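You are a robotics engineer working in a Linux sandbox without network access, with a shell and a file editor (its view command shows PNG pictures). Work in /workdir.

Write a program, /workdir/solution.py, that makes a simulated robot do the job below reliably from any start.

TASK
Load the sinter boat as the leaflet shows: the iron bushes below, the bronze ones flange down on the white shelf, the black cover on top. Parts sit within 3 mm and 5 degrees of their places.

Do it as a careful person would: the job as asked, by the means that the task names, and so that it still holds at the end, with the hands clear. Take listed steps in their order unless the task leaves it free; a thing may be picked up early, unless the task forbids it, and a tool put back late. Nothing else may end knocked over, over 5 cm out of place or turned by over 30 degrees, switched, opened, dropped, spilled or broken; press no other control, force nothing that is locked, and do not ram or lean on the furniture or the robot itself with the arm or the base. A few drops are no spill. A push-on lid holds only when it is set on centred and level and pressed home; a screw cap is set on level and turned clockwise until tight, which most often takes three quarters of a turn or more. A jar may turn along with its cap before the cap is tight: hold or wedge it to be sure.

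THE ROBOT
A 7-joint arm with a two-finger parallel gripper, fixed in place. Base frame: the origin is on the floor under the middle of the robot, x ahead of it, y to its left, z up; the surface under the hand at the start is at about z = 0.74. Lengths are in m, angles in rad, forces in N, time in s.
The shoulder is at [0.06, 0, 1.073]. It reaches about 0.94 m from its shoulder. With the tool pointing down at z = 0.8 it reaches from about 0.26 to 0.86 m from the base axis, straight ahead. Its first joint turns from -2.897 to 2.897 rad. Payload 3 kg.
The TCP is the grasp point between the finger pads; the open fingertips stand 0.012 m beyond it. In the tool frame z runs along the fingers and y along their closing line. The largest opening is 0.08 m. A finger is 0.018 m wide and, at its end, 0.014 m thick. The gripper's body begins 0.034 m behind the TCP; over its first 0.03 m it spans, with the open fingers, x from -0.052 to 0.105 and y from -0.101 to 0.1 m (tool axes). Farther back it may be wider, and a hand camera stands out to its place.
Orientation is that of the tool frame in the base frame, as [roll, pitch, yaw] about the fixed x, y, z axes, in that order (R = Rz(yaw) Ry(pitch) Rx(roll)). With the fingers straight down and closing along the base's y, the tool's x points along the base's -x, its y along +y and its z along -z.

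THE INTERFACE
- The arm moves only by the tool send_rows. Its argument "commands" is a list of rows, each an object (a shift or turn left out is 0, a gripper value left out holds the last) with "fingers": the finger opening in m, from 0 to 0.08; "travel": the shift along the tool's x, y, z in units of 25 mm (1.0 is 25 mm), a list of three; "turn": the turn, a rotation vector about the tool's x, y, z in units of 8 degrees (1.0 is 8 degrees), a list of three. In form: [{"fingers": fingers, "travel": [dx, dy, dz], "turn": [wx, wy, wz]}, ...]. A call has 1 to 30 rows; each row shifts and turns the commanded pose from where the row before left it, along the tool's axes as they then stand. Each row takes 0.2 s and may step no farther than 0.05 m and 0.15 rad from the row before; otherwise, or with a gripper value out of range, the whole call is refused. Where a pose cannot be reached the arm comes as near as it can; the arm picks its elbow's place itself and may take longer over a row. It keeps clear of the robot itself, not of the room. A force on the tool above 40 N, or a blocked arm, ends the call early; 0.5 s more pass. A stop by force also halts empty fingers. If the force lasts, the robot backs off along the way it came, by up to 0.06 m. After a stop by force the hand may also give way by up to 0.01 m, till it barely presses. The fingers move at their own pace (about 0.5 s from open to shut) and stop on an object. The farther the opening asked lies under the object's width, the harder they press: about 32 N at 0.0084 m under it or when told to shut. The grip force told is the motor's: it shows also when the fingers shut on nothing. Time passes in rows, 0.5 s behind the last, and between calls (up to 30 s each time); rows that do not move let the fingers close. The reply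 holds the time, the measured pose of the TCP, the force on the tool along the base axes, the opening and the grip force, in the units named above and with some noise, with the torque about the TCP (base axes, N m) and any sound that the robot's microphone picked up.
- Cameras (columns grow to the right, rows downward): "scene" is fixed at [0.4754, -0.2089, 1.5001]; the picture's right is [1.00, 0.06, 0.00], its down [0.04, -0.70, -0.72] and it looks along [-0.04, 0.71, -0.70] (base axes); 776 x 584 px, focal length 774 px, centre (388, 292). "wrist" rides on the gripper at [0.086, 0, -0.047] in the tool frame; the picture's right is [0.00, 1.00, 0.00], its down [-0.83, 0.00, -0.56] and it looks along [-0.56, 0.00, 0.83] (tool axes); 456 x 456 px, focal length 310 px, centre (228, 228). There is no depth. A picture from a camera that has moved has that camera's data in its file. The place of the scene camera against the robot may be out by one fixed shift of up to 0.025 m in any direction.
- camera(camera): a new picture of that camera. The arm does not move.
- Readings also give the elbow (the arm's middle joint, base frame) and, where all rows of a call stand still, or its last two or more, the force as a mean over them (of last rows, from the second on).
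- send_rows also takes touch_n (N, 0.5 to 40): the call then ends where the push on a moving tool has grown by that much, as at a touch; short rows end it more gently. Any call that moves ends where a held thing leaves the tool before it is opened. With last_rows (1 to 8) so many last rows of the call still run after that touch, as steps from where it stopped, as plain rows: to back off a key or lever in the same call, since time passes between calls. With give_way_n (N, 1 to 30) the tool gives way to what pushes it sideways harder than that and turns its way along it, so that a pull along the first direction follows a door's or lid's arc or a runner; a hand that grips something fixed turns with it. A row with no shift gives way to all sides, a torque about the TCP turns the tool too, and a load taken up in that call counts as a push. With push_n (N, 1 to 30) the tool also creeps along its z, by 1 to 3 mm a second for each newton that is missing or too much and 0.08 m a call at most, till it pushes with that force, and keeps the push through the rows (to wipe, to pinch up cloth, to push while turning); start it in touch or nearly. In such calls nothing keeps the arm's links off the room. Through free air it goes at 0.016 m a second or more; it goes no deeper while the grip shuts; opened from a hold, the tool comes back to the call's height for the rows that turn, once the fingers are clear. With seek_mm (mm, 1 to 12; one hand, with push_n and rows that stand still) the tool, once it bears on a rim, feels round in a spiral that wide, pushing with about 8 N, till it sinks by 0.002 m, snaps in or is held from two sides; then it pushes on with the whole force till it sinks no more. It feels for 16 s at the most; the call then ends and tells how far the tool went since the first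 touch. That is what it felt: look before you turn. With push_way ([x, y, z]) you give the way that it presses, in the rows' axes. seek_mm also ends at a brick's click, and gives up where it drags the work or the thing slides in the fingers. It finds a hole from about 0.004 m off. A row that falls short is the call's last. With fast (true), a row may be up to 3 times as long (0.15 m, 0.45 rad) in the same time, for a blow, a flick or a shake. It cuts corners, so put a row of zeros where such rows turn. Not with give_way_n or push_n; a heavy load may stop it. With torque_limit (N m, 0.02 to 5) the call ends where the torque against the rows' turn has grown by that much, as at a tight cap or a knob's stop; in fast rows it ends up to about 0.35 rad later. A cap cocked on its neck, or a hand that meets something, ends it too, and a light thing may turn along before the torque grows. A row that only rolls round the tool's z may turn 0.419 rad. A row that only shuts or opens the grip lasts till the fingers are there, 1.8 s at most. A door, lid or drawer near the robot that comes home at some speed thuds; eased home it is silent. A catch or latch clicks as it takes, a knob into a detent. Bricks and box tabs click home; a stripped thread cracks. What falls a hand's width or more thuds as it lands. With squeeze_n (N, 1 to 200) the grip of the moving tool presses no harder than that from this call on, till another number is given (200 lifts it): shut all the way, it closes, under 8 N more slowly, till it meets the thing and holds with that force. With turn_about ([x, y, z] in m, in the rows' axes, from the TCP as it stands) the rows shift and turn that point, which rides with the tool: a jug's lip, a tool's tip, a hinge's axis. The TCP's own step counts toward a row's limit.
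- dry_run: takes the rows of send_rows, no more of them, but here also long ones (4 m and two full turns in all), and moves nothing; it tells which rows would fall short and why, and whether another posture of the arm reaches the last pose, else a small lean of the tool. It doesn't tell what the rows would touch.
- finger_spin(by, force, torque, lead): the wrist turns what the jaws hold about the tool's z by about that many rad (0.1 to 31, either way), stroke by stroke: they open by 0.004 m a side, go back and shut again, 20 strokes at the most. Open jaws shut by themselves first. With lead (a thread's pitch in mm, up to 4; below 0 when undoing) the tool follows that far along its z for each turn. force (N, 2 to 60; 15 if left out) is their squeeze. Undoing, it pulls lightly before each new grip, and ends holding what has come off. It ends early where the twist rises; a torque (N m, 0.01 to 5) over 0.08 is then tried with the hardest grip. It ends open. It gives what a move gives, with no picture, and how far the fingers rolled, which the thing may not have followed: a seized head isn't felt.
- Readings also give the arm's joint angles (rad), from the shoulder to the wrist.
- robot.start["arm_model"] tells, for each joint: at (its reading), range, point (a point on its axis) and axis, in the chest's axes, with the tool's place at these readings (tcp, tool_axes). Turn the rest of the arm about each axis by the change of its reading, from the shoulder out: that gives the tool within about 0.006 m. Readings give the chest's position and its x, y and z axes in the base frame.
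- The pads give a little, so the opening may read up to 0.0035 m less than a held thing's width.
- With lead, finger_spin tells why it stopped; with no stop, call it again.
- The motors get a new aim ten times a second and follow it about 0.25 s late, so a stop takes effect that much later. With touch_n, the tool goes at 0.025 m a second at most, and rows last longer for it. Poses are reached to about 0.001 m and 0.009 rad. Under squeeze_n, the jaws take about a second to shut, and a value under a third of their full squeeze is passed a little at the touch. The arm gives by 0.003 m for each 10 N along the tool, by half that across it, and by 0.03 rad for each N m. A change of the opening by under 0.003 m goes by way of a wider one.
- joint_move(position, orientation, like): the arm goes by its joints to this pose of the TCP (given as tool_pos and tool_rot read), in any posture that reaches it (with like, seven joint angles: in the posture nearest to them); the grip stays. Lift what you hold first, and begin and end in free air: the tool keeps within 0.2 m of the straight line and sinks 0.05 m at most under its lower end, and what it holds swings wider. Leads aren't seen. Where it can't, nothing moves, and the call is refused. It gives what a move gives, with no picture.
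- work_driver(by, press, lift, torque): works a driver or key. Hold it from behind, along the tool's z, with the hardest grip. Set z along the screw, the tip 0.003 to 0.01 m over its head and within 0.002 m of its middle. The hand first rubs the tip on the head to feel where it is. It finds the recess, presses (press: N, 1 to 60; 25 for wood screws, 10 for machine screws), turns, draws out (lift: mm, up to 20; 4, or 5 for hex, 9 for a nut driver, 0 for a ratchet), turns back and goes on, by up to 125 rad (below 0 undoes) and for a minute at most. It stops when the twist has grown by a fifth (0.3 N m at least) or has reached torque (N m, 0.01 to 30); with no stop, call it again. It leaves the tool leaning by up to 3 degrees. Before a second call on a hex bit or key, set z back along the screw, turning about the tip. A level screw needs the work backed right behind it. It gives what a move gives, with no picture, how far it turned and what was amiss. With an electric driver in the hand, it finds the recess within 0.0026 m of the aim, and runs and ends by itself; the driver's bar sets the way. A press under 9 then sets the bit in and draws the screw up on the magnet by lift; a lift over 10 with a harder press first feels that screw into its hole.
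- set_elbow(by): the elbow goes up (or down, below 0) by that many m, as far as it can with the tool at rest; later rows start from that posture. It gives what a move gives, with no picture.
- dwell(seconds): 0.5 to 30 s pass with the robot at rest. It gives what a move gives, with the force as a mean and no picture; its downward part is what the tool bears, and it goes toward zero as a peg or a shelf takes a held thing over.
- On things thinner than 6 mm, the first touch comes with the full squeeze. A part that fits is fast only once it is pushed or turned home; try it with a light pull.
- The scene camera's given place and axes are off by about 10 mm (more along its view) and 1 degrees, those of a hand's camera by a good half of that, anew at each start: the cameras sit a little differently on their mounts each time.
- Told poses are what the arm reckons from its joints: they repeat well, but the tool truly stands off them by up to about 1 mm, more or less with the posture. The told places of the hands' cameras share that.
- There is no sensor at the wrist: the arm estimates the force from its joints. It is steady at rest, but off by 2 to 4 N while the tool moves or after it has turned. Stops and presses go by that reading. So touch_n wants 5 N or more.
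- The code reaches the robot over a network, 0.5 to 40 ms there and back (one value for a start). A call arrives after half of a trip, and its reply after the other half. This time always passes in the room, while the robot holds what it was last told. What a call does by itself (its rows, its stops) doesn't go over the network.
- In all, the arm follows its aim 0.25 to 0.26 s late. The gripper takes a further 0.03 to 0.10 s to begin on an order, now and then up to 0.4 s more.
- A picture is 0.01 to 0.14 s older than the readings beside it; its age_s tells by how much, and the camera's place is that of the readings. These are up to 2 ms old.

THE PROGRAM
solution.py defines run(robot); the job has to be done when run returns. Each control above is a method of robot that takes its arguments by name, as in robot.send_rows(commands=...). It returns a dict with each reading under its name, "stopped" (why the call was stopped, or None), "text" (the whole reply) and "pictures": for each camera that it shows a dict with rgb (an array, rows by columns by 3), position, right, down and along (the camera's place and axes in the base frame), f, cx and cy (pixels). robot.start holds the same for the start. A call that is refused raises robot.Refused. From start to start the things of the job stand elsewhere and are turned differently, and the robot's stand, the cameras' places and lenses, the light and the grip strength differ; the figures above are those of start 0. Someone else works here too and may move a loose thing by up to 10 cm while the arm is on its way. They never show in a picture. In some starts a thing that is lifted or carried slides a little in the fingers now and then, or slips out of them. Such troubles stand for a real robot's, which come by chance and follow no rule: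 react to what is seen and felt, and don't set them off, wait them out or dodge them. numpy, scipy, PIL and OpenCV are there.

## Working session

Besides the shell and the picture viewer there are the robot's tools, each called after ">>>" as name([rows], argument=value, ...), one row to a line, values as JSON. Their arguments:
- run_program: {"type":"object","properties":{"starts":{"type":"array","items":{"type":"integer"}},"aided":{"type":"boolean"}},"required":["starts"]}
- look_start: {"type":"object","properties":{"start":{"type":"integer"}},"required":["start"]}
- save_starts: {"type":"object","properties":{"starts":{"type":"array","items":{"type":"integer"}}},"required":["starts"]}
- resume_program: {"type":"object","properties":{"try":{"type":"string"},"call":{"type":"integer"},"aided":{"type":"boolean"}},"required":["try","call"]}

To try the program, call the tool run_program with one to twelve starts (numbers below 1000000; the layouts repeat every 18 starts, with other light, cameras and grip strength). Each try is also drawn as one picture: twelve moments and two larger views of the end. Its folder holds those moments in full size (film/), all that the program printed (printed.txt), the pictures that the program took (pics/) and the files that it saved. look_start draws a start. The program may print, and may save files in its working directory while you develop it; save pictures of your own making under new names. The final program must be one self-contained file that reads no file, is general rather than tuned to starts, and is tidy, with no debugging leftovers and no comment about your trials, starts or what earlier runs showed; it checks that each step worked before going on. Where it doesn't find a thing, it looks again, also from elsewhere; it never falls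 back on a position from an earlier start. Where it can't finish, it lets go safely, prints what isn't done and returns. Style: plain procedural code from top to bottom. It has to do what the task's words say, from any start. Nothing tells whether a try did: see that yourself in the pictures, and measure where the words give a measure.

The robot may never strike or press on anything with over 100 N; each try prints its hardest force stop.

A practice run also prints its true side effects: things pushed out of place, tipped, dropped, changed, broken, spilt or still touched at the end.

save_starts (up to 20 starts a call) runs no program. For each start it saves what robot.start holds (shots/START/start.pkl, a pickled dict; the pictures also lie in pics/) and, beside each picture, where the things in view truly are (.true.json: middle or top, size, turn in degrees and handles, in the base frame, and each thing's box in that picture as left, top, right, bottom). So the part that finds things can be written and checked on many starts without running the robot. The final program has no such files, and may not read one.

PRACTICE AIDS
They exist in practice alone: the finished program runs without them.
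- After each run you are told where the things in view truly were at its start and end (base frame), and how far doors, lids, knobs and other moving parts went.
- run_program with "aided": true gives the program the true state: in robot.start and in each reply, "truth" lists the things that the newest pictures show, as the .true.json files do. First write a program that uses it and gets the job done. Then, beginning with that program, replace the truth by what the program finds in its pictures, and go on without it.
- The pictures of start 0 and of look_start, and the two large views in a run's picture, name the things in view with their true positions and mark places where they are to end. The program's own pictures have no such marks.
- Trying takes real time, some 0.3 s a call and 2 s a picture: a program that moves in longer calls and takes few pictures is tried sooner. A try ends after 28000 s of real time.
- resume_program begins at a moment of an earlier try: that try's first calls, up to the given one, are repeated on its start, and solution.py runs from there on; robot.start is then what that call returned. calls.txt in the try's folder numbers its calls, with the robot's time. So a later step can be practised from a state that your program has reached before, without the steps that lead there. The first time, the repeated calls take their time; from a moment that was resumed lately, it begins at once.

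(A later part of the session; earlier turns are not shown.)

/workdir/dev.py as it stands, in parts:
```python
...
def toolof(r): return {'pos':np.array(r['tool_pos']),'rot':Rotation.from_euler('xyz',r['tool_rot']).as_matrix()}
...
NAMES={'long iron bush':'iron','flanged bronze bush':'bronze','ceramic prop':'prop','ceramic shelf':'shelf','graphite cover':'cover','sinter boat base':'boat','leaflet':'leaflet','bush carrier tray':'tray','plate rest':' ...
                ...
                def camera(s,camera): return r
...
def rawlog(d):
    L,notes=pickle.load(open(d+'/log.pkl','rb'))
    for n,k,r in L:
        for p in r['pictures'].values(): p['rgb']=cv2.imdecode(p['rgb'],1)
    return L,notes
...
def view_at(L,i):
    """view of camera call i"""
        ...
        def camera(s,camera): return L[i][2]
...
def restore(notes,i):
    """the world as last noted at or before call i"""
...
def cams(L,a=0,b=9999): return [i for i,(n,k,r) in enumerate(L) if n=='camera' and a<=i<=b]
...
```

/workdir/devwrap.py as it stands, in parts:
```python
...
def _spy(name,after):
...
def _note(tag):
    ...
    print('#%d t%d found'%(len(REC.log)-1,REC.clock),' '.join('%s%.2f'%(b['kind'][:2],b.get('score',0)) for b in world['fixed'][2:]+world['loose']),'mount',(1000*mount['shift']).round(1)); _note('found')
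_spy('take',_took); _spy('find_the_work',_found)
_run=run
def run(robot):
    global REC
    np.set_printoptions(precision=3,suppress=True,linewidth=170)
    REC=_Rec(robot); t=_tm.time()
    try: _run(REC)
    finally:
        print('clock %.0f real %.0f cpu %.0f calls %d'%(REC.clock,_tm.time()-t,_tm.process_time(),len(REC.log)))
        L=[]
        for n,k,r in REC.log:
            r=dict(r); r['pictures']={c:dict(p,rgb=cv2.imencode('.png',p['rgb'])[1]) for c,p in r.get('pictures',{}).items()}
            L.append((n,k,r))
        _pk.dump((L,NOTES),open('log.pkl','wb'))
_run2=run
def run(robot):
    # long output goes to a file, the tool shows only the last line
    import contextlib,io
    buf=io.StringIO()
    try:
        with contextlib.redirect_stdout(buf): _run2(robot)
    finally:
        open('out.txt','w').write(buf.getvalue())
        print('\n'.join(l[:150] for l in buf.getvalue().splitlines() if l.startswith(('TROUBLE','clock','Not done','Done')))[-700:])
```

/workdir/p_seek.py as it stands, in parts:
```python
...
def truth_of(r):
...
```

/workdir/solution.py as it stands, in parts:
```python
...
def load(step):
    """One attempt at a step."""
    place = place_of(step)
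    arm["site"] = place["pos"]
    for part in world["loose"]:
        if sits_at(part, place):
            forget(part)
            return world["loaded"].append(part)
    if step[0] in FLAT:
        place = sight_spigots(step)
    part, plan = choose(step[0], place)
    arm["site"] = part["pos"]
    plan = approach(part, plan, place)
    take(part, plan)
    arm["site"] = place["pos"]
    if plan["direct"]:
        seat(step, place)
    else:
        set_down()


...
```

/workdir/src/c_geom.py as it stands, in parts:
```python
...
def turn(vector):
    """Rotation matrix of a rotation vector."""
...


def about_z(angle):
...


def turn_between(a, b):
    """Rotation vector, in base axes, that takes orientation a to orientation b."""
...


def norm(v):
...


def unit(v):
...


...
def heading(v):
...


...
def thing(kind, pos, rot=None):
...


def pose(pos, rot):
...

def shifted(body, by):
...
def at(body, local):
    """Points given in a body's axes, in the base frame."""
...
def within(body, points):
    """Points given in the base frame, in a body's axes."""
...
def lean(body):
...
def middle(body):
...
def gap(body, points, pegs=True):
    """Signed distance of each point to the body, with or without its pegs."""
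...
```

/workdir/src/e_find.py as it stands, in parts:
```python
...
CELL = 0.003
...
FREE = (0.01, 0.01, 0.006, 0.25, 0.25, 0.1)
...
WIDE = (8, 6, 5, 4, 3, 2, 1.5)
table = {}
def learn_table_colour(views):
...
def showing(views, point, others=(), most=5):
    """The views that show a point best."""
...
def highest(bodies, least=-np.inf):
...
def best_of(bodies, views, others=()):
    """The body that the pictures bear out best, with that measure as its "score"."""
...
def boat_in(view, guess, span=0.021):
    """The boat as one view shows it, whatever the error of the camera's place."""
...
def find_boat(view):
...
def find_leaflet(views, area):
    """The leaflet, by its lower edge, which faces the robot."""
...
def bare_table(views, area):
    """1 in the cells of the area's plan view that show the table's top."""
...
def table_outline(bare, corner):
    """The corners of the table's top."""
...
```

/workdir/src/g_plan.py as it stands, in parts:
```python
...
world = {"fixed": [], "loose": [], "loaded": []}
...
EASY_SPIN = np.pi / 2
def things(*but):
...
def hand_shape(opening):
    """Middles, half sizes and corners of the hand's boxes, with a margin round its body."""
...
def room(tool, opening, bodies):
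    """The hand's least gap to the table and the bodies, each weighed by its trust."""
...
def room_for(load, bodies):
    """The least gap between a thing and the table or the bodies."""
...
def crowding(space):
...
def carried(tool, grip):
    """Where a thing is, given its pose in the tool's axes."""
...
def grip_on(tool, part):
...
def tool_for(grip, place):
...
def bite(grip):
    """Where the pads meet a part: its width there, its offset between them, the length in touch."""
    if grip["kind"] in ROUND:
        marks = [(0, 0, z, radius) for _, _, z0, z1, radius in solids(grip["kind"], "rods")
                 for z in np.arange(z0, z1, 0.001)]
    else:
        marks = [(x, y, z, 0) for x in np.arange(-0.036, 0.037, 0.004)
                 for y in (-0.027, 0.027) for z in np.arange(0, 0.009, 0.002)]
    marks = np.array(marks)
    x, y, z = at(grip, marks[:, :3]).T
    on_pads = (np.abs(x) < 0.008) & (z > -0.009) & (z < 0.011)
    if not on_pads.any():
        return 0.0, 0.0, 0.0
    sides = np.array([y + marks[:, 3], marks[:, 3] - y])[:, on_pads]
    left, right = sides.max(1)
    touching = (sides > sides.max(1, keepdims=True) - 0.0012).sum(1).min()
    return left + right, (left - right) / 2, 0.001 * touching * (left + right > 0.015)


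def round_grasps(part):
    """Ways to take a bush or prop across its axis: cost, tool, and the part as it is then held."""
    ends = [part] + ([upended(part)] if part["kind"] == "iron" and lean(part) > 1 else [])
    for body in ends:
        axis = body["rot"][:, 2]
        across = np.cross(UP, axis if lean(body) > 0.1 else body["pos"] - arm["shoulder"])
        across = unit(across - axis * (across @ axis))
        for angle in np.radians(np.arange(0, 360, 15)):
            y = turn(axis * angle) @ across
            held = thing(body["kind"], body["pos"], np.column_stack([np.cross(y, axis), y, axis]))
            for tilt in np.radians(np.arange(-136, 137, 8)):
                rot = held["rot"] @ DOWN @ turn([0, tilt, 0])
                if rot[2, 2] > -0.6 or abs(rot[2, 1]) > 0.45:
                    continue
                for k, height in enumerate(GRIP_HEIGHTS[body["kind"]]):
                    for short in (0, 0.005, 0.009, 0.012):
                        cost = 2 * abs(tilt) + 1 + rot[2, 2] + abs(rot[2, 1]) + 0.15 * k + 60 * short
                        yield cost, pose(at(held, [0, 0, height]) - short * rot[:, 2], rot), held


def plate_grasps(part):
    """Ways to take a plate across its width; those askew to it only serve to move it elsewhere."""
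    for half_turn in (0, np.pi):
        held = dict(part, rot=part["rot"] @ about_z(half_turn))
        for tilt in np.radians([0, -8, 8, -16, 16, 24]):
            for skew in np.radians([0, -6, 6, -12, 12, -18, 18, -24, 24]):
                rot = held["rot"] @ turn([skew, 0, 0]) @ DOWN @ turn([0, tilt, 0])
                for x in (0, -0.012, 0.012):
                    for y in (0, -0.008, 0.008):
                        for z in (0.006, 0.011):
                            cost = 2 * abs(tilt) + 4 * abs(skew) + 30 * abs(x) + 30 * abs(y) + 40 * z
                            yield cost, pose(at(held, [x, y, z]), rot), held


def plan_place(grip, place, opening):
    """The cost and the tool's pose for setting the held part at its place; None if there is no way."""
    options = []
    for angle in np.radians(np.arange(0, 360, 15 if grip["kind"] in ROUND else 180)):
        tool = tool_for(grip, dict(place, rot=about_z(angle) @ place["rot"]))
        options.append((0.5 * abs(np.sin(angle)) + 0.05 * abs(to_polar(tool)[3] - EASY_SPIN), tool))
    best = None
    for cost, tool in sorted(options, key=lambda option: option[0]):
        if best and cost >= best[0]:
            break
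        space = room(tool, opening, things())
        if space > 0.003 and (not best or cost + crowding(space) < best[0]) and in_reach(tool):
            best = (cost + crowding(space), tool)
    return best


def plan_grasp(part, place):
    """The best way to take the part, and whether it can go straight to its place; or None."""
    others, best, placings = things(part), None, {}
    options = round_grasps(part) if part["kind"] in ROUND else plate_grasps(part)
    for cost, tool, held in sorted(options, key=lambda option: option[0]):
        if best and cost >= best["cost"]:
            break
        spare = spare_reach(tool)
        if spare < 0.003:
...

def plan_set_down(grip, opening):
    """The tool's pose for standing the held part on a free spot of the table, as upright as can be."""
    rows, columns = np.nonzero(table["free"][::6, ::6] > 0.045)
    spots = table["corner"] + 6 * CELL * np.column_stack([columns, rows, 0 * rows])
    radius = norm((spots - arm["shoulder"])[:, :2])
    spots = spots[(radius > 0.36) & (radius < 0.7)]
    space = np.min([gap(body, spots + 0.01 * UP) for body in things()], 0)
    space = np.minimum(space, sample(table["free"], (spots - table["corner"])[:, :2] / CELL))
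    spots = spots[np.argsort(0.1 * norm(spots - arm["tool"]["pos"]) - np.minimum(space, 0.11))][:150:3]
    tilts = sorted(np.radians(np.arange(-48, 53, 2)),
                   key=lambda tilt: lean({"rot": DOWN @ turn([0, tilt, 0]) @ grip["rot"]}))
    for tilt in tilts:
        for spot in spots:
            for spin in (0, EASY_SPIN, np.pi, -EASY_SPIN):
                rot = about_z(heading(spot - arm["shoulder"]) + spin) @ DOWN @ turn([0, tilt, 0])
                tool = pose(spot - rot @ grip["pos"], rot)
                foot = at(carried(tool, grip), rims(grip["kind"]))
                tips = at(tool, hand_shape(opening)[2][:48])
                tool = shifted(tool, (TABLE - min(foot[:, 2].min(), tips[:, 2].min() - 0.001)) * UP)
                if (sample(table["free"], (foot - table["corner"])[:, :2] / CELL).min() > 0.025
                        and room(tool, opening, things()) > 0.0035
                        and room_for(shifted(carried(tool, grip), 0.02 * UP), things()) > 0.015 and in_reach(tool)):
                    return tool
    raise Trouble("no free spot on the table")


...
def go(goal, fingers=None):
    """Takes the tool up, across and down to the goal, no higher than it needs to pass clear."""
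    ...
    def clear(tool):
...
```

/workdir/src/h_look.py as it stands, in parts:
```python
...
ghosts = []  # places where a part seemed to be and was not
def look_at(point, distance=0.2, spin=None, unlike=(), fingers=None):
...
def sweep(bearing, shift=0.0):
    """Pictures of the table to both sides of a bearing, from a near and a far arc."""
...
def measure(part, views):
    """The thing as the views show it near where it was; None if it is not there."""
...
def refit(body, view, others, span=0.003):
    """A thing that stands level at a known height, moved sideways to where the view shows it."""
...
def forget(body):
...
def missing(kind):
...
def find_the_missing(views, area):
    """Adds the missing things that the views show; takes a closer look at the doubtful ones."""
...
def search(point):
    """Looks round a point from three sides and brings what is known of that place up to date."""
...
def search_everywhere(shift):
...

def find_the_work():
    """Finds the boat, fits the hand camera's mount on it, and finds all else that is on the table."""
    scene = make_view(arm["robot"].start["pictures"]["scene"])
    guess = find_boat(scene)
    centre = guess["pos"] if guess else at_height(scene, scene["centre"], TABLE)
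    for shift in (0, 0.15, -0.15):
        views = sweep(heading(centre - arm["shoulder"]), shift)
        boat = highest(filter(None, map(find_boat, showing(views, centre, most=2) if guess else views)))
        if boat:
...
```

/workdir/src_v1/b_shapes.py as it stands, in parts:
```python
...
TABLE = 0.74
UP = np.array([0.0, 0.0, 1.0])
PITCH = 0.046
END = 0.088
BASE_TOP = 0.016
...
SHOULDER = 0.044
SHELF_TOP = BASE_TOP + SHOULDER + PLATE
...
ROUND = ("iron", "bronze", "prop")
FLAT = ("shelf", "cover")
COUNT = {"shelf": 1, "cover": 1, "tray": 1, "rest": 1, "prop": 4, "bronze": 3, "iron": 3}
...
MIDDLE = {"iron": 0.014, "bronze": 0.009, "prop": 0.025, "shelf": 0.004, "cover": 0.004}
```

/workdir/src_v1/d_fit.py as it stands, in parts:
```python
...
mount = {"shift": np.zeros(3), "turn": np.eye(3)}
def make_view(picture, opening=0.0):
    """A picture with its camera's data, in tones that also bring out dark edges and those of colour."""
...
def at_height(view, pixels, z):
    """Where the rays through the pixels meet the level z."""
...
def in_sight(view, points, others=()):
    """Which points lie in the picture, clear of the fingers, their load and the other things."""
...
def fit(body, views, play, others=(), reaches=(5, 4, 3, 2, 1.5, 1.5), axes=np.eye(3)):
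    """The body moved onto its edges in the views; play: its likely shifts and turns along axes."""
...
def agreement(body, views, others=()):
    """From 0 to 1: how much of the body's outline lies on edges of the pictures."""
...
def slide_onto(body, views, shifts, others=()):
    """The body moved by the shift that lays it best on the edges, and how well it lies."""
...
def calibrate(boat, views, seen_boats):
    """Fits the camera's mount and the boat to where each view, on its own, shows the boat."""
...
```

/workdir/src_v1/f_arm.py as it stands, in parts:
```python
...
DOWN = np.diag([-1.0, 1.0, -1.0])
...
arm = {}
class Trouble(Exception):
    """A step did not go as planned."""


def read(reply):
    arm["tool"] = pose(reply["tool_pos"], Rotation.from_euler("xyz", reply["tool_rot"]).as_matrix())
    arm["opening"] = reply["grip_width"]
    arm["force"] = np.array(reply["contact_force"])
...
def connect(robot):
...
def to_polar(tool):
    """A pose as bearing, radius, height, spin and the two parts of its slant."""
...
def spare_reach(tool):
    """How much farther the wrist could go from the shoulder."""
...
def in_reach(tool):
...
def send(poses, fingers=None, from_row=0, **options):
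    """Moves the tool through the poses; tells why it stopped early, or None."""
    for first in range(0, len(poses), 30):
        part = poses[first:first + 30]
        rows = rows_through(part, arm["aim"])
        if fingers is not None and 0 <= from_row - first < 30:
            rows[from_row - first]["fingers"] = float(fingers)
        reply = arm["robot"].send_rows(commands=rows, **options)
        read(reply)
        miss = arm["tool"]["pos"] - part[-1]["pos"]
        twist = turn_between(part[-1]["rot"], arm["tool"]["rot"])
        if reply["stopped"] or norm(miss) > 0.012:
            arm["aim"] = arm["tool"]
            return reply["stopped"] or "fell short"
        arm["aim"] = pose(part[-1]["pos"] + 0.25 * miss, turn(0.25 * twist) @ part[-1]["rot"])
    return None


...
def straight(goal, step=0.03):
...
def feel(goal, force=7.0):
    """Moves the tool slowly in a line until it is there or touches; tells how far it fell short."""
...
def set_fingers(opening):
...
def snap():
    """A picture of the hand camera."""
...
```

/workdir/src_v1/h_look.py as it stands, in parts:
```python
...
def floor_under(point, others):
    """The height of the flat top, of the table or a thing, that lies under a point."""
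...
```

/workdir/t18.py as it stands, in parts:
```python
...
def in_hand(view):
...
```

```bash
cd /workdir && cat > t19.py <<'E'
exec(open('t18.py').read().split('R={}')[0])
for d in sys.argv[1:]:
    L,N=rawlog(d); arm.clear()
    for c,tag,(w,m,t,h) in N:
        if tag!='took' or c+2>=len(L) or h['kind'] not in FLAT: continue
        nxt=[i for i in cams(L,c+1,c+4)]
        if not nxt: continue
        v0=view_at(L,c); restore(N,c); v1=view_at(L,nxt[0])
        if v1['opening']<0.012 or abs(v1['opening']-v0['opening'])>0.002: continue
        s=''
        for i,v in ((c,v0),(nxt[0],v1)):
            a,sa=in_hand(v)
            T=[within(v['tool'],t['centre']) for t in truth_of(L[i][2]) if NAMES.get(t['name'])==h['kind']]
            cen=at(h,[0,0,0.01 if h['kind']=='shelf' else 0.004])
            s+=' | fit %.1f truth %.1f'%(1000*(a['pos']-h['pos'])[0],1000*(T[0]-cen)[0] if T else 99)
        print(d[5:],c,h['kind'],s)
E
python3 t19.py runs/010_start* runs/014_start*
```

```text
010_start1 141 shelf  | fit 1.5 truth 2.0 | fit 1.5 truth 1.9
010_start1 249 cover  | fit 1.2 truth 2.5 | fit 0.9 truth 1.3
010_start12 136 shelf  | fit 0.4 truth -0.2 | fit 0.4 truth 0.0
010_start12 261 cover  | fit 0.9 truth 0.4 | fit 1.0 truth 1.1
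010_start14 136 shelf  | fit -0.1 truth -0.9 | fit -0.0 truth -1.8
010_start14 242 cover  | fit -0.2 truth -1.7 | fit -0.1 truth -1.6
010_start7 242 shelf  | fit 1.3 truth 0.9 | fit 1.4 truth 1.1
010_start7 351 cover  | fit -0.0 truth 0.4 | fit 0.3 truth -0.0
014_start0 144 shelf  | fit 0.3 truth 0.6 | fit 0.9 truth 1.2
014_start0 258 cover  | fit 0.0 truth -0.0 | fit 0.1 truth 0.9
014_start11 178 shelf  | fit -1.0 truth -0.4 | fit -1.0 truth -0.4
014_start11 278 cover  | fit 0.2 truth -1.2 | fit 0.1 truth -0.2
014_start11 296 cover  | fit 0.2 truth -1.7 | fit 0.2 truth -0.3
014_start11 338 cover  | fit -0.2 truth 0.6 | fit -0.5 truth 0.2
014_start13 145 shelf  | fit 1.1 truth 1.7 | fit 1.1 truth 1.9
014_start13 356 cover  | fit 1.2 truth 1.7 | fit 0.5 truth 2.6
014_start2 143 shelf  | fit -1.0 truth -1.1 | fit -1.0 truth -1.0
014_start8 238 shelf  | fit -0.2 truth -0.3 | fit -0.2 truth -0.7
014_start8 411 cover  | fit -0.1 truth -0.2 | fit -0.1 truth -0.4
```

```bash
cd /workdir && cat > src/i_job.py <<'E'

# ---------------------------------------------------------------- the job

# kind, place along the boat, height of its foot over the boat's, and length of the peg that it goes over
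STEPS = ([("iron", x, BASE_TOP, 0.016) for x in (0, -PITCH, PITCH)]
         + [("prop", x, BASE_TOP, 0.010) for x in (-END, END)]
         + [("shelf", 0, BASE_TOP + SHOULDER, 0.016)]
         + [("bronze", x, SHELF_TOP, 0.012) for x in (0, -PITCH, PITCH)]
         + [("prop", x, SHELF_TOP, 0.008) for x in (-END, END)]
         + [("cover", 0, SHELF_TOP + SHOULDER, 0.016)])
HOVER = 0.055
PATIENCE = 12  # attempts in a row that may pass without a part being loaded


def place_of(step):
    boat = world["fixed"][0]
    return thing(step[0], at(boat, [step[1], 0, step[2]]), boat["rot"])


def steps_left():
    return [step for step in STEPS if not any(body["step"] == step for body in world["loaded"])]


def sits_at(body, place):
    off = body["pos"] - place["pos"]
    return (body["kind"] == place["kind"] and norm(off[:2]) < 0.0035 and abs(off[2]) < 0.0025
            and lean(body) < (0.08 if body["kind"] in ROUND else 0.025))


def bearers(place):
    """The things whose pegs or spigots the part at this place goes over."""
    if place["pos"][2] < TABLE + 0.03:
        return world["fixed"][:1]
    if place["kind"] == "bronze":
        return [body for body in world["loaded"] if body["kind"] == "shelf"]
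    return [body for body in world["loaded"] if body["kind"] == "prop"
            and 0.03 < (place["pos"] - body["pos"])[2] < 0.06
            and (place["kind"] in FLAT or norm((place["pos"] - body["pos"])[:2]) < 0.02)]


def sight_peg(step, view):
    """Where the foot of a bush or prop belongs, from its peg as this view shows it."""
    place = place_of(step)
    bearer = bearers(place)[0]
    seen = refit(bearer, view, things(bearer))
    if seen["score"] < 0.3:
        raise Trouble("the peg is not to be seen")
    way = seen["rot"][:, 0] * np.sign(seen["rot"][:, 0] @ place["rot"][:, 0])
    peg = seen["pos"] + (0 if bearer["kind"] == "prop" else step[1]) * way
    return np.r_[peg[:2], place["pos"][2]]


def sight_spigots(step):
    """The place of a plate, from its two spigots, each seen from above."""
    place = place_of(step)
    rot = place["rot"] @ about_z(np.pi) @ DOWN
    ends = []
    for prop in sorted(bearers(place), key=lambda prop: prop["pos"] @ rot[:, 0]):
        go(pose(prop["pos"] + (SHOULDER + 0.07) * UP - 0.05 * rot[:, 0], rot), 0.08)
        seen = refit(prop, snap(), things(prop))
        if seen["score"] < 0.3:
            raise Trouble("a spigot is not to be seen")
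        ends.append(seen["pos"])
    return thing(step[0], np.r_[np.mean(ends, 0)[:2], place["pos"][2]], about_z(heading(ends[1] - ends[0])))


def loose_parts(*kinds):
    return [body for body in world["loose"] if body["kind"] in kinds]


def choose(kind, place):
    """The part to take next and a way to take it: one astray on the boat, else the easiest."""
    for shift in (0.15, -0.15, 0.0):
        if not loose_parts(kind):
            search_everywhere(shift)
    if not loose_parts(kind):
        raise Hopeless("no %s was found" % kind)
    options = []
    for part in loose_parts(kind):
        plan = plan_grasp(part, place)
        astray = (np.abs(within(world["fixed"][0], middle(part))[:2]) < [0.11, 0.04]).all()
        options.append(((plan["cost"] if plan else 99) - part["score"] - 20 * astray, part, plan))
    return min(options, key=lambda option: option[0])[1:]


def remeasure(part, views):
    """Brings the part's pose up to date; tells how far it lies from what was thought."""
    found = measure(part, views)
    if not found:
        forget(part)
        ghosts.append(middle(part))
        raise Trouble("the %s is not where it was" % part["kind"])
    others = things(part)
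    level = floor_under(middle(found), others)
    if lean(found) < 0.02 and abs(found["pos"][2] - level) < 0.003:
        found = thing(found["kind"], np.r_[found["pos"][:2], level], about_z(heading(found["rot"][:, 0])))
        found = refit(found, views[-1], others)
    off = norm(middle(found) - middle(part))
    part.update(found)
    return off


def approach(part, plan, place):
    """Measures the part closely and brings the hand over it; tells how to take it, or None."""
    arm["site"] = part["pos"]
    spin = to_polar(plan["tool"])[3] if plan else np.pi
    views = [look_at(middle(part), 0.2 if part["kind"] in ROUND else 0.25, spin, fingers=0.08)]
    seen = refit(part, views[0], things(part), 0.006)
    if plan and seen["score"] > 0.5 and lean(part) < 0.03:
        part.update(seen)
    else:
        views.append(look_at(middle(part), 0.2, spin, views))
        remeasure(part, views)
    sure = False
    for _ in range(4):
        plan = plan_grasp(part, place)
        if not plan:
            return None
        go(shifted(plan["tool"], HOVER * UP), plan["opening"])
        if sure:
            return plan
        views.append(snap())
        sure = remeasure(part, views) < 0.004
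    raise Trouble("the pictures of the %s do not agree" % part["kind"])


def holding():
    return bool(arm["held"]) and arm["opening"] > 0.012


def take(part, plan):
    """Lowers the open hand over the part, shuts it, and draws the part out from under any plate."""
    if feel(plan["tool"]) > 0.003:
        raise Trouble("the hand touched something on its way down")
    grip = grip_on(arm["tool"], carried(plan["tool"], plan["grip"]))
    set_fingers(0.0)
    if not -0.005 < arm["opening"] - plan["width"] < 0.003:
        ghosts.append(middle(part))
        raise Trouble("the fingers did not shut on the %s" % part["kind"])
    forget(part)
    grip["pos"][1] = plan["grip"]["pos"][1]
    arm["held"] = dict(plan["grip"], pos=grip["pos"])
    if plan["aside"].any():
        straight(shifted(arm["aim"], plan["aside"]), 0.01)


def check_grip():
    """Looks at the held part and takes account of where it sits in the fingers; gives the view."""
    view = snap()
    tool, views = view["tool"], [dict(view, margin=0.0005)]
    part = carried(tool, arm["held"])
    slid = slide_onto(part, views, np.outer(np.arange(-0.012, 0, 0.0004), UP))[0]
    from_the_side = norm(unit(camera(view)["pos"] - middle(part))[:2]) > 0.45
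    if from_the_side and agreement(slid, views) > agreement(part, views) + 0.1:
        part = slid
    if part["kind"] in FLAT:
        part = fit(part, views, (0.002, 0.0001, 0.002, 0.001, 0.1, 0.001), (), WIDE, tool["rot"])
    arm["held"] = grip_on(tool, part)
    return dict(view, held=part)


def let_go():
    """Opens the fingers a little and lifts the hand clear."""
    arm["held"] = None
    set_fingers(min(0.08, arm["opening"] + 0.01))
    straight(shifted(arm["tool"], HOVER * UP))


def set_down():
    """Stands the held part on a free spot of the table, from where it can be taken anew."""
    tool = plan_set_down(arm["held"], round(arm["opening"] + 0.01, 3))
    go(shifted(tool, 0.03 * UP))
    arm["site"] = tool["pos"]
    feel(shifted(tool, -0.012 * UP), 6)
    if not holding():
        raise Trouble("the part has slipped out")
    part = carried(arm["tool"], arm["held"])
    if lean(part) < 0.5:
        part = thing(part["kind"], np.r_[part["pos"][:2], TABLE], about_z(heading(part["rot"][:, 0])))
    world["loose"].append(dict(part, score=1.0))
    let_go()


def lower_over_peg(place, peg):
    """Lowers the held part to its seat; where it meets the peg's top, lifts it and tries round about."""
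    tool = tool_for(arm["held"], place)
    straight(shifted(tool, (peg + 0.009) * UP))
    for k in range(7):
        trial = shifted(tool, about_z(k * 2 * np.pi / 3 + k // 4 * np.pi / 3) @ [0.0024 if k else 0, 0, 0])
        straight(shifted(trial, (peg + 0.005) * UP))
        feel(shifted(trial, -0.006 * UP))
        if 0.002 < (arm["tool"]["pos"] - tool["pos"])[2] < peg - 0.002:
            feel(shifted(trial, -0.002 * UP), 14)
        if not holding():
            raise Trouble("the part has slipped out")
        if (arm["tool"]["pos"] - tool["pos"])[2] < min(0.006, peg - 0.0035):
            return
        straight(shifted(trial, (peg + 0.005) * UP))
    raise Trouble("the %s does not go over its peg" % place["kind"])


def check_seat(step, place):
    """Sees that the part just let go sits at its place, and counts it as loaded."""
    views = [snap()]
    seen = refit(place, views[0], things())
    proof = seen
    if step[0] in FLAT:
        views.append(look_at(middle(place), 0.25, unlike=views, fingers=0.08))
        proof = best_of([fit(seen, views, FREE, things(), WIDE)], views, things())
    if proof["score"] < 0.4 or not sits_at(proof, place):
        raise Trouble("the %s does not sit at its place" % step[0])
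    world["loaded"].append(dict(seen, step=step))


def seat(step, place):
    """Carries the held part to its place, sets it over its peg and lets go."""
    kind, _, _, peg = step
    plan = plan_place(arm["held"], place, round(arm["opening"] + 0.01, 3))
    if not plan:
        return set_down()
    arm["site"] = place["pos"]
    place = carried(plan[1], arm["held"])
    go(shifted(plan[1], (peg + 0.025) * UP))
    view = check_grip()
    if kind in ROUND:
        place["pos"] = sight_peg(step, view)
    lower_over_peg(place, peg)
    let_go()
    check_seat(step, place)


def make_room(part):
    """Moves a neighbour out of the way of a part that cannot be taken."""
    for other in sorted(loose_parts(*MIDDLE), key=lambda other: gap(other, middle(part))):
        if other is not part and gap(other, middle(part)) < 0.07:
            plan = approach(other, plan_grasp(other, None), None)
            if plan:
                take(other, plan)
                return set_down()
    raise Trouble("there is no way to take the %s" % part["kind"])


def load(step):
    """One attempt at a step."""
    place = place_of(step)
    arm["site"] = place["pos"]
    if step[0] in FLAT:
        place = sight_spigots(step) if not any(sits_at(part, place) for part in loose_parts(step[0])) else place
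    for part in loose_parts(step[0]):
        if sits_at(part, place):
            forget(part)
            return world["loaded"].append(dict(part, pos=np.r_[part["pos"][:2], place["pos"][2]], step=step))
    part, plan = choose(step[0], place)
    plan = approach(part, plan, place)
    if not plan:
        return make_room(part)
    take(part, plan)
    if plan["direct"]:
        seat(step, place)
    else:
        set_down()


def recover():
    """Puts down what is still held, lifts the hand clear and looks round the site of the trouble."""
    site = arm["tool"]["pos"] if arm["held"] and not holding() else arm["site"]
    if holding():
        straight(shifted(arm["tool"], 0.025 * UP))
        set_down()
    else:
        let_go()
    search(site)


def load_the_boat():
    """Does the steps in their order; after a trouble, looks at what has happened and goes on from there."""
    troubled, fewest, attempts = False, len(STEPS), 0
    while steps_left() and attempts < PATIENCE:
        attempts += 1
        try:
            if troubled:
                recover()
                troubled = False
            load(steps_left()[0])
        except Trouble as trouble:
            print("Trouble:", trouble)
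            troubled = True
        if len(steps_left()) < fewest:
            fewest, attempts = len(steps_left()), 0


def withdraw():
    """Sets down whatever is still held, right where it is, and lifts the open hand clear."""
    try:
        if holding():
            feel(shifted(arm["tool"], (TABLE - arm["tool"]["pos"][2]) * UP))
            let_go()
        go(arm["home"], 0.08)
    except Trouble as trouble:
        print("The hand stays where it is:", trouble)


def run(robot):
    connect(robot)
    forget_all()
    try:
        find_the_work()
        load_the_boat()
    except Hopeless as reason:
        print("Giving up:", reason)
    withdraw()
    if steps_left():
        print("Not done:", ", ".join(step[0] for step in steps_left()))
    else:
        print("Done: all twelve parts were seen at their places.")
E
python3 - <<'E'
def sub(f,a,b,count=1):
    s=open('src/'+f).read(); assert a in s,(f,a); open('src/'+f,'w').write(s.replace(a,b,count))
def rep(f,start,end,new):
    s=open('src/'+f).read(); i=s.index(start); j=s.index(end,i+1) if end else len(s); open('src/'+f,'w').write(s[:i]+new+s[j:])
sub('f_arm.py','''    """A step did not go as planned."""
''','''    """A step did not go as planned."""


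class Hopeless(Exception):
    """The job cannot be finished."""
''')
sub('f_arm.py','''        reply = arm["robot"].send_rows(commands=rows, **options)
''','''        try:
            reply = arm["robot"].send_rows(commands=rows, **options)
        except arm["robot"].Refused as refusal:
            raise Trouble("a move was refused: %s" % refusal)
''')
sub('g_plan.py','''for x in np.arange(-0.036, 0.037, 0.004)''','''for x in np.arange(-0.104, 0.105, 0.004)''')
sub('g_plan.py','''                    for short in (0, 0.005, 0.009, 0.012):
                        cost = 2 * abs(tilt) + 1 + rot[2, 2] + abs(rot[2, 1]) + 0.15 * k + 60 * short
                        yield cost, pose(at(held, [0, 0, height]) - short * rot[:, 2], rot), held
''','''                    for short, lower in ((0, 0), (0.005, 0), (0.009, 0), (0.012, 0), (0.013, 0.005), (0.015, 0.006)):
                        cost = 2 * abs(tilt) + 1 + rot[2, 2] + abs(rot[2, 1]) + 0.15 * k + 60 * short + 200 * lower
                        yield cost, pose(at(held, [0, 0, height - lower]) - short * rot[:, 2], rot), held
''')
rep('g_plan.py','def plate_grasps','def plan_place','''def plate_grasps(part):
    """Ways to take a plate across its width."""
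    for half_turn in (0, np.pi):
        held = dict(part, rot=part["rot"] @ about_z(half_turn))
        for tilt in np.radians([0, -8, 8, -16, 16, 24, 32, 40]):
            for skew in np.radians([0, -5, 5, -9, 9, -12, 12]):
                rot = held["rot"] @ turn([skew, 0, 0]) @ DOWN @ turn([0, tilt, 0])
                for x in (0, -0.012, 0.012, -0.032, 0.032, -0.078, 0.078):
                    for y in (0, -0.005, 0.005):
                        for z in (0.006, 0.009):
                            cost = 2 * abs(tilt) + 4 * abs(skew) + 40 * abs(x) + 30 * abs(y) + 40 * z
                            yield cost, pose(at(held, [x, y, z]), rot), held


''')
rep('g_plan.py','def plan_grasp','def plan_set_down','''def way_out(tool, opening, held, others):
    """The shift, mostly none, after which hand and part can rise past the loaded plates; or None."""
    roofs = [body for body in world["loaded"] if body["kind"] in FLAT and gap(body, middle(held)) < 0.15
             and body["pos"][2] > middle(held)[2]]
    rises = np.outer(np.arange(0.008, 0.13, 0.006), UP) if roofs else []
    if any(room(shifted(tool, rise), opening, roofs) < 0.003 for rise in rises):
        return None
    for aside in [np.zeros(3)] + [about_z(k * np.pi / 4) @ [length, 0, 0.002]
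                                  for length in (0.015, 0.03, 0.05) for k in range(8)]:
        moved = shifted(held, aside)
        if (all(room_for(shifted(moved, rise), roofs) > 0.004 for rise in rises)
                and (not aside.any() or min(room_for(moved, others), room(shifted(tool, aside), opening, others)) > 0)):
            return aside
    return None


def squared(grip):
    """The grip once the pads have turned the part parallel to themselves."""
    x, y = grip["rot"][:, 0], np.array([0.0, 1.0, 0.0])
    return dict(grip, rot=np.column_stack([x, y, np.cross(x, y)]))


def plan_grasp(part, place):
    """The best way to take the part, and whether it can go straight to the place; or None."""
    others, best, placings = things(part), None, {}
    options = round_grasps(part) if part["kind"] in ROUND else plate_grasps(part)
    for cost, tool, held in sorted(options, key=lambda option: option[0]):
        if best and cost >= best["cost"]:
            break
        spare = spare_reach(tool)
        if spare < 0.001:
            continue
        width, offset, _ = bite(grip_on(tool, held))
        for slack in (0.015, 0.008):
            opening = round(min(0.08, width + 2 * abs(offset) + slack), 3)
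            lift = max(0, TABLE + 0.0013 - at(tool, hand_shape(opening)[2])[:, 2].min())
            trial = shifted(tool, lift * UP)
            grip = grip_on(trial, held)
            width, offset, touching = bite(grip)
            total = (cost + 40 * (0.015 - slack) + 60 * max(0, 0.012 - touching) + 30 * max(0, 0.02 - spare)
                     + 200 * max(0, 0.004 - spare) + 0.05 * abs(to_polar(trial)[3] - EASY_SPIN))
            if touching < 0.003 or lift > 0.014 or best and total >= best["cost"]:
                continue
            space = room(trial, opening, others)
            if space < 0.002 or room(trial, opening, [held]) < 0.002:
                continue
            grip["pos"][1] -= offset
            firm = abs(grip["rot"][1, 2]) < 0.05 and touching > 0.0035 and abs(middle(grip)[0]) < 0.04
            key = tuple(np.round(np.r_[grip["pos"] * 500, grip["rot"][2] * 30, firm]))
            if key not in placings:
                placings[key] = firm and place and plan_place(grip, place, round(width + 0.008, 3))
            tilt = np.arctan2(grip["rot"][0, 2], -grip["rot"][2, 2])
            detour = 3 + 5 * max(0, tilt - 0.85, -0.6 - tilt)
            total += crowding(space) + (placings[key][0] if placings[key] else detour)
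            if (not best or total < best["cost"]) and in_reach(trial):
                aside = way_out(trial, opening, held, others)
                if aside is not None:
                    best = {"cost": total, "tool": trial, "opening": opening, "width": width,
                            "grip": squared(grip), "direct": bool(placings[key]), "aside": aside}
    return best


''')
rep('h_look.py','def find_the_work',None,'''def locate_boat(shift):
    """The boat, roughly, and the views of a sweep over the table round it."""
    scene = make_view(arm["robot"].camera(camera="scene")["pictures"]["scene"] if shift
                      else arm["robot"].start["pictures"]["scene"])
    guess = find_boat(scene)
    centre = guess["pos"] if guess else at_height(scene, scene["centre"], TABLE)
    views = sweep(heading(centre - arm["shoulder"]), shift)
    boat = highest(filter(None, map(find_boat, showing(views, centre, most=2) if guess and not shift else views)))
    if not boat:
        raise Trouble("the boat was not found")
    boat = thing("boat", np.r_[boat["pos"][:2], TABLE + 0.004], about_z(heading(boat["rot"][:, 0])))
    if heading(boat["rot"].T @ (boat["pos"] - arm["shoulder"])) < 0:
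        boat["rot"] = boat["rot"] @ about_z(np.pi)
    return boat, views


def measure_boat(boat, views):
    """Looks at the boat from all sides and fits the hand camera's mount on it; gives it and the new views."""
    close = []
    for spin, tilt, distance in ((-1.4, 0.25, 0.24), (0, -0.05, 0.22), (0, 0.45, 0.22),
                                 (1.57, 0, 0.2), (1.57, 0.45, 0.22), (3.0, 0.15, 0.22)):
        rot = about_z(heading(boat["rot"][:, 1]) + spin) @ DOWN @ turn([0, tilt, 0])
        eye = at(boat, [0, 0, 0.025]) - distance * rot @ arm["lens"]["rot"][:, 2]
        tool = pose(eye - rot @ arm["lens"]["pos"], rot)
        if in_reach(tool) and room(tool, 0.08, things()) > 0.015:
            go(tool)
            close.append(snap())
    marks = at(boat, [(x, y, BASE_TOP) for x in (-END, 0, END) for y in (-0.03, 0, 0.03)])
    wide = [view for view in views if in_sight(view, marks).sum() >= 5]
    for span, used in ((0.021, close), (0.012, close + wide), (0.005, close + wide)):
        seen = [boat_in(view, boat, span) for view in used]
        used = [(view, body) for view, body in zip(used, seen) if body["score"] > 0.4]
        if len(used) < 3:
            raise Trouble("the boat was not seen well enough")
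        boat, misfit = calibrate(boat, *zip(*used))
    if misfit > 1.5:
        raise Trouble("the pictures of the boat do not agree")
    return thing("boat", np.r_[boat["pos"][:2], TABLE + 0.004], about_z(heading(boat["rot"][:, 0]))), close


def survey(shift):
    """Finds the boat, the leaflet, the free parts of the table and all that lies on it."""
    boat, views = locate_boat(shift)
    area = (boat["pos"], 0.62)
    learn_table_colour(views)
    world["fixed"] = list(filter(None, [boat, find_leaflet(views, area)]))
    boat, close = measure_boat(boat, views)
    world["fixed"] = list(filter(None, [boat, thing("fixture", boat["pos"] - 0.004 * UP, boat["rot"]),
                                        find_leaflet(views, area)]))
    bare = bare_table(views, area)
    table["corner"] = np.r_[area[0][:2] - area[1], TABLE]
    table["outline"] = table_outline(bare, table["corner"])
    table["free"] = CELL * cv2.distanceTransform(bare, cv2.DIST_L2, 3)
    find_the_missing(views + close, area)


def find_the_work():
    """Surveys the table; where that fails, does it again from other places."""
    for shift in (0, 0.15, -0.15):
        for group in list(world.values()) + [ghosts]:
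            group.clear()
        mount.update(shift=np.zeros(3), turn=np.eye(3))
        try:
            return survey(shift)
        except Trouble as trouble:
            print("Trouble:", trouble)
    raise Hopeless("the work was not found")
''')
sub('i_job.py','    forget_all()\n','')
sub('i_job.py','''    if step[0] in FLAT:
        place = sight_spigots(step) if not any(sits_at(part, place) for part in loose_parts(step[0])) else place
    for part in loose_parts(step[0]):
        if sits_at(part, place):
            forget(part)
            return world["loaded"].append(dict(part, pos=np.r_[part["pos"][:2], place["pos"][2]], step=step))
''','''    for part in loose_parts(step[0]):
        if sits_at(part, place):
            forget(part)
            return world["loaded"].append(dict(part, pos=np.r_[part["pos"][:2], place["pos"][2]], step=step))
    if step[0] in FLAT:
        place = sight_spigots(step)
''')
E
python3 - <<'E'
s=open('/workdir/devwrap.py').read()
s=s.replace("_spy('take',_took); _spy('find_the_work',_found)","""_spy('take',_took); _spy('find_the_work',_found)
import builtins as _bi
def print(*a,**k):
    if a and isinstance(a[0],str) and a[0].startswith('Trouble'):
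        a=('TROUBLE %d'%(len(REC.log)-1),)+a[1:]; _note('trouble')
    _bi.print(*a,**k)
_cg=check_grip
def check_grip():
    h=arm['held']; v=_cg(); d=1000*(middle(arm['held'])-middle(h))
    if norm(d)>0.3: print('   grip',d,'%.1f'%np.degrees(norm(turn_between(h['rot'],arm['held']['rot']))))
    return v
_lo=lower_over_peg
def lower_over_peg(place,peg):
    n=len(REC.log)
    try: _lo(place,peg)
    finally: print('   seat',1000*(arm['tool']['pos']-tool_for(arm['held'],place)['pos']),'calls',len(REC.log)-n)
_sa=sits_at
def sits_at(body,place):
    r=_sa(body,place)
    if norm(body['pos']-place['pos'])<0.012: print('   seen',1000*(body['pos']-place['pos']),'%.1f'%np.degrees(lean(body)),'%.2f'%body['score'])
    return r
_cf=confirmed
def confirmed(part):
    r=_cf(part); print('   closer #%d'%(len(REC.log)-1),part['kind'],middle(part).round(3).tolist(),'%.2f>%.2f'%(part['score'],r['score'] if r else 0)); return r
_spy('search',lambda r,*a:(_note('searched'),print('   missing',[k for k in COUNT if missing(k)])))
""").replace("('TROUBLE','clock','Not done','Done')","('TROUBLE','clock','Not done','Done','Giving','The hand')")
open('/workdir/devwrap.py','w').write(s)
E
./build.sh dev && cat > t16.py <<'E'
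exec(open('dev.py').read())
for d,kind,upto in (('runs/014_start2','cover',9999),('runs/014_start3','iron',9999),('runs/014_start11','cover',337)):
    L,N=rawlog(d); arm.clear()
    v=view_at(L,40); restore(N,9999 if upto>999 else 338)
    for b in world['loaded']: b['step']=None
    if d.endswith('11'): world['loose'].append(dict(carried(toolof(L[337][2]),arm['held']),score=1)); arm['held']=None
    if d.endswith('3'):
        part=thing('iron',[0.884,0.366,0.74]); world['loose']=[b for b in world['loose'] if b['kind']!='iron']+[part]
    part=[b for b in world['loose'] if b['kind']==kind][0]
    t=time.time(); p=plan_grasp(part,place_of([s for s in STEPS if s[0]==kind][-1]))
    print(d,'%.1fs'%(time.time()-t),p and (p['cost'],p['direct'],p['aside'],p['opening'],within(part,p['tool']['pos']),to_polar(p['tool']),spare_reach(p['tool']),bite(grip_on(p['tool'],part if kind=='cover' else carried(p['tool'],p['grip'])))))
E
python3 t16.py
```

```text
runs/014_start2 1.0s (np.float64(8.047978266900948), False, array([0., 0., 0.]), np.float64(0.07), array([ 0.078 , -0.    ,  0.0107]), array([ 0.5012,  0.8299,  0.7636,  1.7682,  0.0392, -0.2095]), np.float64(0.006956820291025068), (np.float64(0.05448326396616758), np.float64(0.0014088943303653626), np.float64(0.008)))
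runs/014_start3 0.1s (np.float64(8.912671292354176), False, array([0., 0., 0.]), np.float64(0.039), array([-0.011 , -0.0017,  0.028 ]), array([ 0.4212,  0.8909,  0.768 ,  2.8766, -0.2194, -0.8085]), np.float64(0.0015174004474016733), (np.float64(0.024), np.float64(-8.673617379884035e-18), np.float64(0.003)))
runs/014_start11 0.1s (np.float64(0.29246433156760576), True, array([-0.0106,  0.0106,  0.002 ]), np.float64(0.069), array([-0.   , -0.   ,  0.006]), array([-0.7165,  0.5472,  0.757 ,  0.9312,  0.0886, -0.0652]), np.float64(0.25791627596766), (np.float64(0.05399999999999991), np.float64(1.3877787807814457e-17), np.float64(0.02)))
```

>>> run_program(starts=[2,3,15,11], aided=true)

```text
start 2: the program ran to its end; ended at 519 s after 259 calls; force stops 0; side effects: none; picture: runs/015_start2/film.png
truly, at the start (base frame, m): long iron bush middle [0.237, 0.747, 0.76], turned -70.0 degrees; flanged bronze bush middle [0.461, 0.54, 0.751], turned -5.0 degrees; long iron bush middle [0.527, 0.611, 0.754], turned -114.0 degrees; flanged bronze bush middle [0.282, 0.711, 0.757], turned -2.0 degrees; long iron bush middle [0.371, 0.328, 0.754], turned 34.0 degrees; flanged bronze bush middle [0.645, 0.562, 0.751], turned -76.0 degrees; ceramic prop middle [0.601, 0.271, 0.77], turned 67.0 degrees; ceramic prop middle [0.815, 0.127, 0.77], turned -111.0 degrees; ceramic prop middle [0.643, 0.297, 0.77], turned 56.0 degrees; ceramic prop middle [0.451, 0.335, 0.77], turned 114.0 degrees; ceramic shelf middle [0.73, 0.062, 0.75], turned 126.0 degrees; graphite cover middle [0.838, 0.338, 0.758], turned -50.0 degrees; sinter boat base middle [0.555, 0.435, 0.76], turned -45.0 degrees; bush carrier tray middle [0.343, 0.689, 0.743], turned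 29.0 degrees
truly, at the end (base frame, m): long iron bush middle [0.556, 0.436, 0.774], turned -102.0 degrees; flanged bronze bush middle [0.525, 0.469, 0.823], turned 15.0 degrees; long iron bush middle [0.589, 0.403, 0.774], turned -121.0 degrees; flanged bronze bush middle [0.558, 0.436, 0.823], turned -30.0 degrees; long iron bush middle [0.523, 0.468, 0.774], turned 33.0 degrees; flanged bronze bush middle [0.59, 0.404, 0.823], turned -135.0 degrees; ceramic prop middle [0.495, 0.498, 0.842], turned 85.0 degrees; ceramic prop middle [0.619, 0.373, 0.842], turned -76.0 degrees; ceramic prop middle [0.619, 0.373, 0.79], turned 119.0 degrees; ceramic prop middle [0.494, 0.498, 0.79], turned 119.0 degrees; ceramic shelf middle [0.558, 0.436, 0.814], turned 135.0 degrees; graphite cover middle [0.558, 0.436, 0.86], turned -45.0 degrees; sinter boat base middle [0.556, 0.435, 0.76], turned -45.0 degrees; bush carrier tray middle [0.343, 0.689, 0.743], turned 29.0 degrees
Done: all twelve parts were seen at their places.
clock 519 real 412 cpu 96 calls 260

start 3: the program ran to its end; ended at 470 s after 243 calls; force stops 0; side effects: none; picture: runs/015_start3/film.png
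truly, at the start (base frame, m): long iron bush middle [0.821, 0.131, 0.754], turned -15.0 degrees; flanged bronze bush middle [0.777, 0.269, 0.756], turned -18.0 degrees; long iron bush middle [0.67, 0.451, 0.76], turned 66.0 degrees; flanged bronze bush middle [0.503, 0.154, 0.751], turned 161.0 degrees; long iron bush middle [0.83, 0.303, 0.754], turned -157.0 degrees; flanged bronze bush middle [0.712, 0.504, 0.754], turned 32.0 degrees; ceramic prop middle [0.774, -0.056, 0.77], turned -162.0 degrees; ceramic prop middle [0.554, -0.228, 0.77], turned -120.0 degrees; ceramic prop middle [0.463, -0.038, 0.77], turned 35.0 degrees; ceramic prop middle [0.658, -0.366, 0.77], turned 42.0 degrees; ceramic shelf middle [0.705, -0.227, 0.764], turned -72.0 degrees; graphite cover middle [0.791, -0.2, 0.758], turned -72.0 degrees; sinter boat base middle [0.65, 0.065, 0.76], turned -90.0 degrees
truly, at the end (base frame, m): long iron bush middle [0.65, 0.064, 0.774], turned 66.0 degrees; flanged bronze bush middle [0.652, 0.11, 0.823], turned 61.0 degrees; long iron bush middle [0.65, 0.111, 0.774], turned 30.0 degrees; flanged bronze bush middle [0.651, 0.063, 0.823], turned 141.0 degrees; long iron bush middle [0.65, 0.019, 0.774], turned -88.0 degrees; flanged bronze bush middle [0.651, 0.017, 0.823], turned 79.0 degrees; ceramic prop middle [0.65, -0.023, 0.79], turned -157.0 degrees; ceramic prop middle [0.651, 0.153, 0.842], turned -95.0 degrees; ceramic prop middle [0.651, 0.153, 0.79], turned 41.0 degrees; ceramic prop middle [0.651, -0.023, 0.842], turned 74.0 degrees; ceramic shelf middle [0.651, 0.064, 0.814], turned -90.0 degrees; graphite cover middle [0.652, 0.066, 0.86], turned -90.0 degrees; sinter boat base middle [0.65, 0.065, 0.76], turned -90.0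 degrees
Done: all twelve parts were seen at their places.
clock 470 real 364 cpu 72 calls 244

start 15: the program ran to its end; ended at 486 s after 235 calls; force stops 0; side effects: none; picture: runs/015_start15/film.png
truly, at the start (base frame, m): long iron bush middle [0.373, 0.15, 0.754], turned -5.0 degrees; flanged bronze bush middle [0.572, 0.233, 0.757], turned 147.0 degrees; long iron bush middle [0.566, 0.412, 0.754], turned 139.0 degrees; flanged bronze bush middle [0.8, 0.249, 0.751], turned 9.0 degrees; long iron bush middle [0.691, 0.221, 0.76], turned 109.0 degrees; flanged bronze bush middle [0.719, -0.032, 0.751], turned 31.0 degrees; ceramic prop middle [0.481, -0.393, 0.77], turned -90.0 degrees; ceramic prop middle [0.656, -0.218, 0.77], turned 169.0 degrees; ceramic prop middle [0.52, -0.415, 0.77], turned -177.0 degrees; ceramic prop middle [0.907, -0.288, 0.77], turned 50.0 degrees; ceramic shelf middle [0.49, -0.007, 0.75], turned -92.0 degrees; graphite cover middle [0.728, -0.318, 0.758], turned -89.0 degrees; sinter boat base middle [0.6, -0.035, 0.76], turned -90.0 degrees; plate rest middle [0.683, -0.319, 0.747], turned -89.0 degrees
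truly, at the end (base frame, m): flanged bronze bush middle [0.602, -0.036, 0.823], turned 123.0 degrees; flanged bronze bush middle [0.8, 0.249, 0.751], turned 9.0 degrees; flanged bronze bush middle [0.602, 0.011, 0.823], turned -26.0 degrees; ceramic prop middle [0.6, 0.052, 0.79], turned -171.0 degrees; ceramic shelf middle [0.601, -0.036, 0.814], turned 90.0 degrees; graphite cover middle [0.728, -0.318, 0.758], turned -89.0 degrees; leaflet middle [0.9, -0.007, 0.873], turned -88.0 degrees; bush carrier tray middle [0.631, 0.239, 0.743], turned -2.0 degrees; bronze powder tin middle [0.96, 0.41, 0.785], turned -81.0 degrees; iron powder tin middle [0.95, 0.515, 0.785], turned -96.0 degrees; sinter boat base middle [0.6, -0.035, 0.76], turned -90.0 degrees
ove stopped: stopped in row 13: the held thing left the tool; the commanded pose is now the measured one
TROUBLE 212 a move stopped: fell short
TROUBLE 214 a move stopped: fell short
TROUBLE 216 a move stopped: fell short
TROUBLE 218 a move stopped: fell short
TROUBLE 220 a move stopped: fell short
TROUBLE 222 a move stopped: fell short
TROUBLE 224 a move stopped: fell short
TROUBLE 226 a move stopped: fell short
TROUBLE 228 a move stopped: fell short
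TROUBLE 230 a move stopped: fell short
TROUBLE 232 a move stopped: fell short
TROUBLE 234 a move stopped: fell short
The hand stays where it is: a move stopped: fell short
Not done: bronze, prop, prop, cover
clock 486 real 385 cpu 108 calls 236

start 11: the program ran to its end; ended at 548 s after 269 calls; force stops 0; side effects: none; picture: runs/015_start11/film.png
truly, at the start (base frame, m): long iron bush middle [0.746, 0.055, 0.754], turned -164.0 degrees; flanged bronze bush middle [0.746, -0.205, 0.751], turned 7.0 degrees; long iron bush middle [0.643, 0.044, 0.76], turned -54.0 degrees; flanged bronze bush middle [0.819, 0.148, 0.751], turned 146.0 degrees; long iron bush middle [0.663, -0.054, 0.76], turned -130.0 degrees; flanged bronze bush middle [0.507, -0.128, 0.751], turned -87.0 degrees; ceramic prop middle [0.725, -0.379, 0.77], turned 21.0 degrees; ceramic prop middle [0.444, -0.233, 0.77], turned -176.0 degrees; ceramic prop middle [0.697, -0.321, 0.77], turned 106.0 degrees; ceramic prop middle [0.449, -0.377, 0.77], turned -165.0 degrees; ceramic shelf middle [0.523, -0.63, 0.758], turned 144.0 degrees; graphite cover middle [0.612, -0.508, 0.758], turned -66.0 degrees; sinter boat base middle [0.6, -0.235, 0.76], turned -90.0 degrees; plate rest middle [0.571, -0.526, 0.747], turned -66.0 degrees
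truly, at the end (base frame, m): long iron bush middle [0.6, -0.235, 0.774], turned -167.0 degrees; flanged bronze bush middle [0.602, -0.236, 0.823], turned 70.0 degrees; long iron bush middle [0.601, -0.189, 0.774], turned -58.0 degrees; flanged bronze bush middle [0.602, -0.19, 0.823], turned -145.0 degrees; long iron bush middle [0.601, -0.281, 0.774], turned -125.0 degrees; flanged bronze bush middle [0.602, -0.282, 0.823], turned -11.0 degrees; ceramic prop middle [0.602, -0.323, 0.842], turned 21.0 degrees; ceramic prop middle [0.601, -0.323, 0.79], turned -144.0 degrees; ceramic prop middle [0.601, -0.147, 0.79], turned 133.0 degrees; ceramic prop middle [0.601, -0.147, 0.842], turned -121.0 degrees; ceramic shelf middle [0.602, -0.235, 0.814], turned -90.0 degrees; graphite cover middle [0.602, -0.234, 0.86], turned -90.0 degrees; sinter boat base middle [0.6, -0.235, 0.76], turned -90.0 degrees; plate rest middle [0.572, -0.525, 0.747], turned -66.0 degrees
TROUBLE 164 a move stopped: stopped in row 17: the held thing left the tool; the commanded pose is now the measured one
Done: all twelve parts were seen at their places.
clock 548 real 429 cpu 104 calls 270
```

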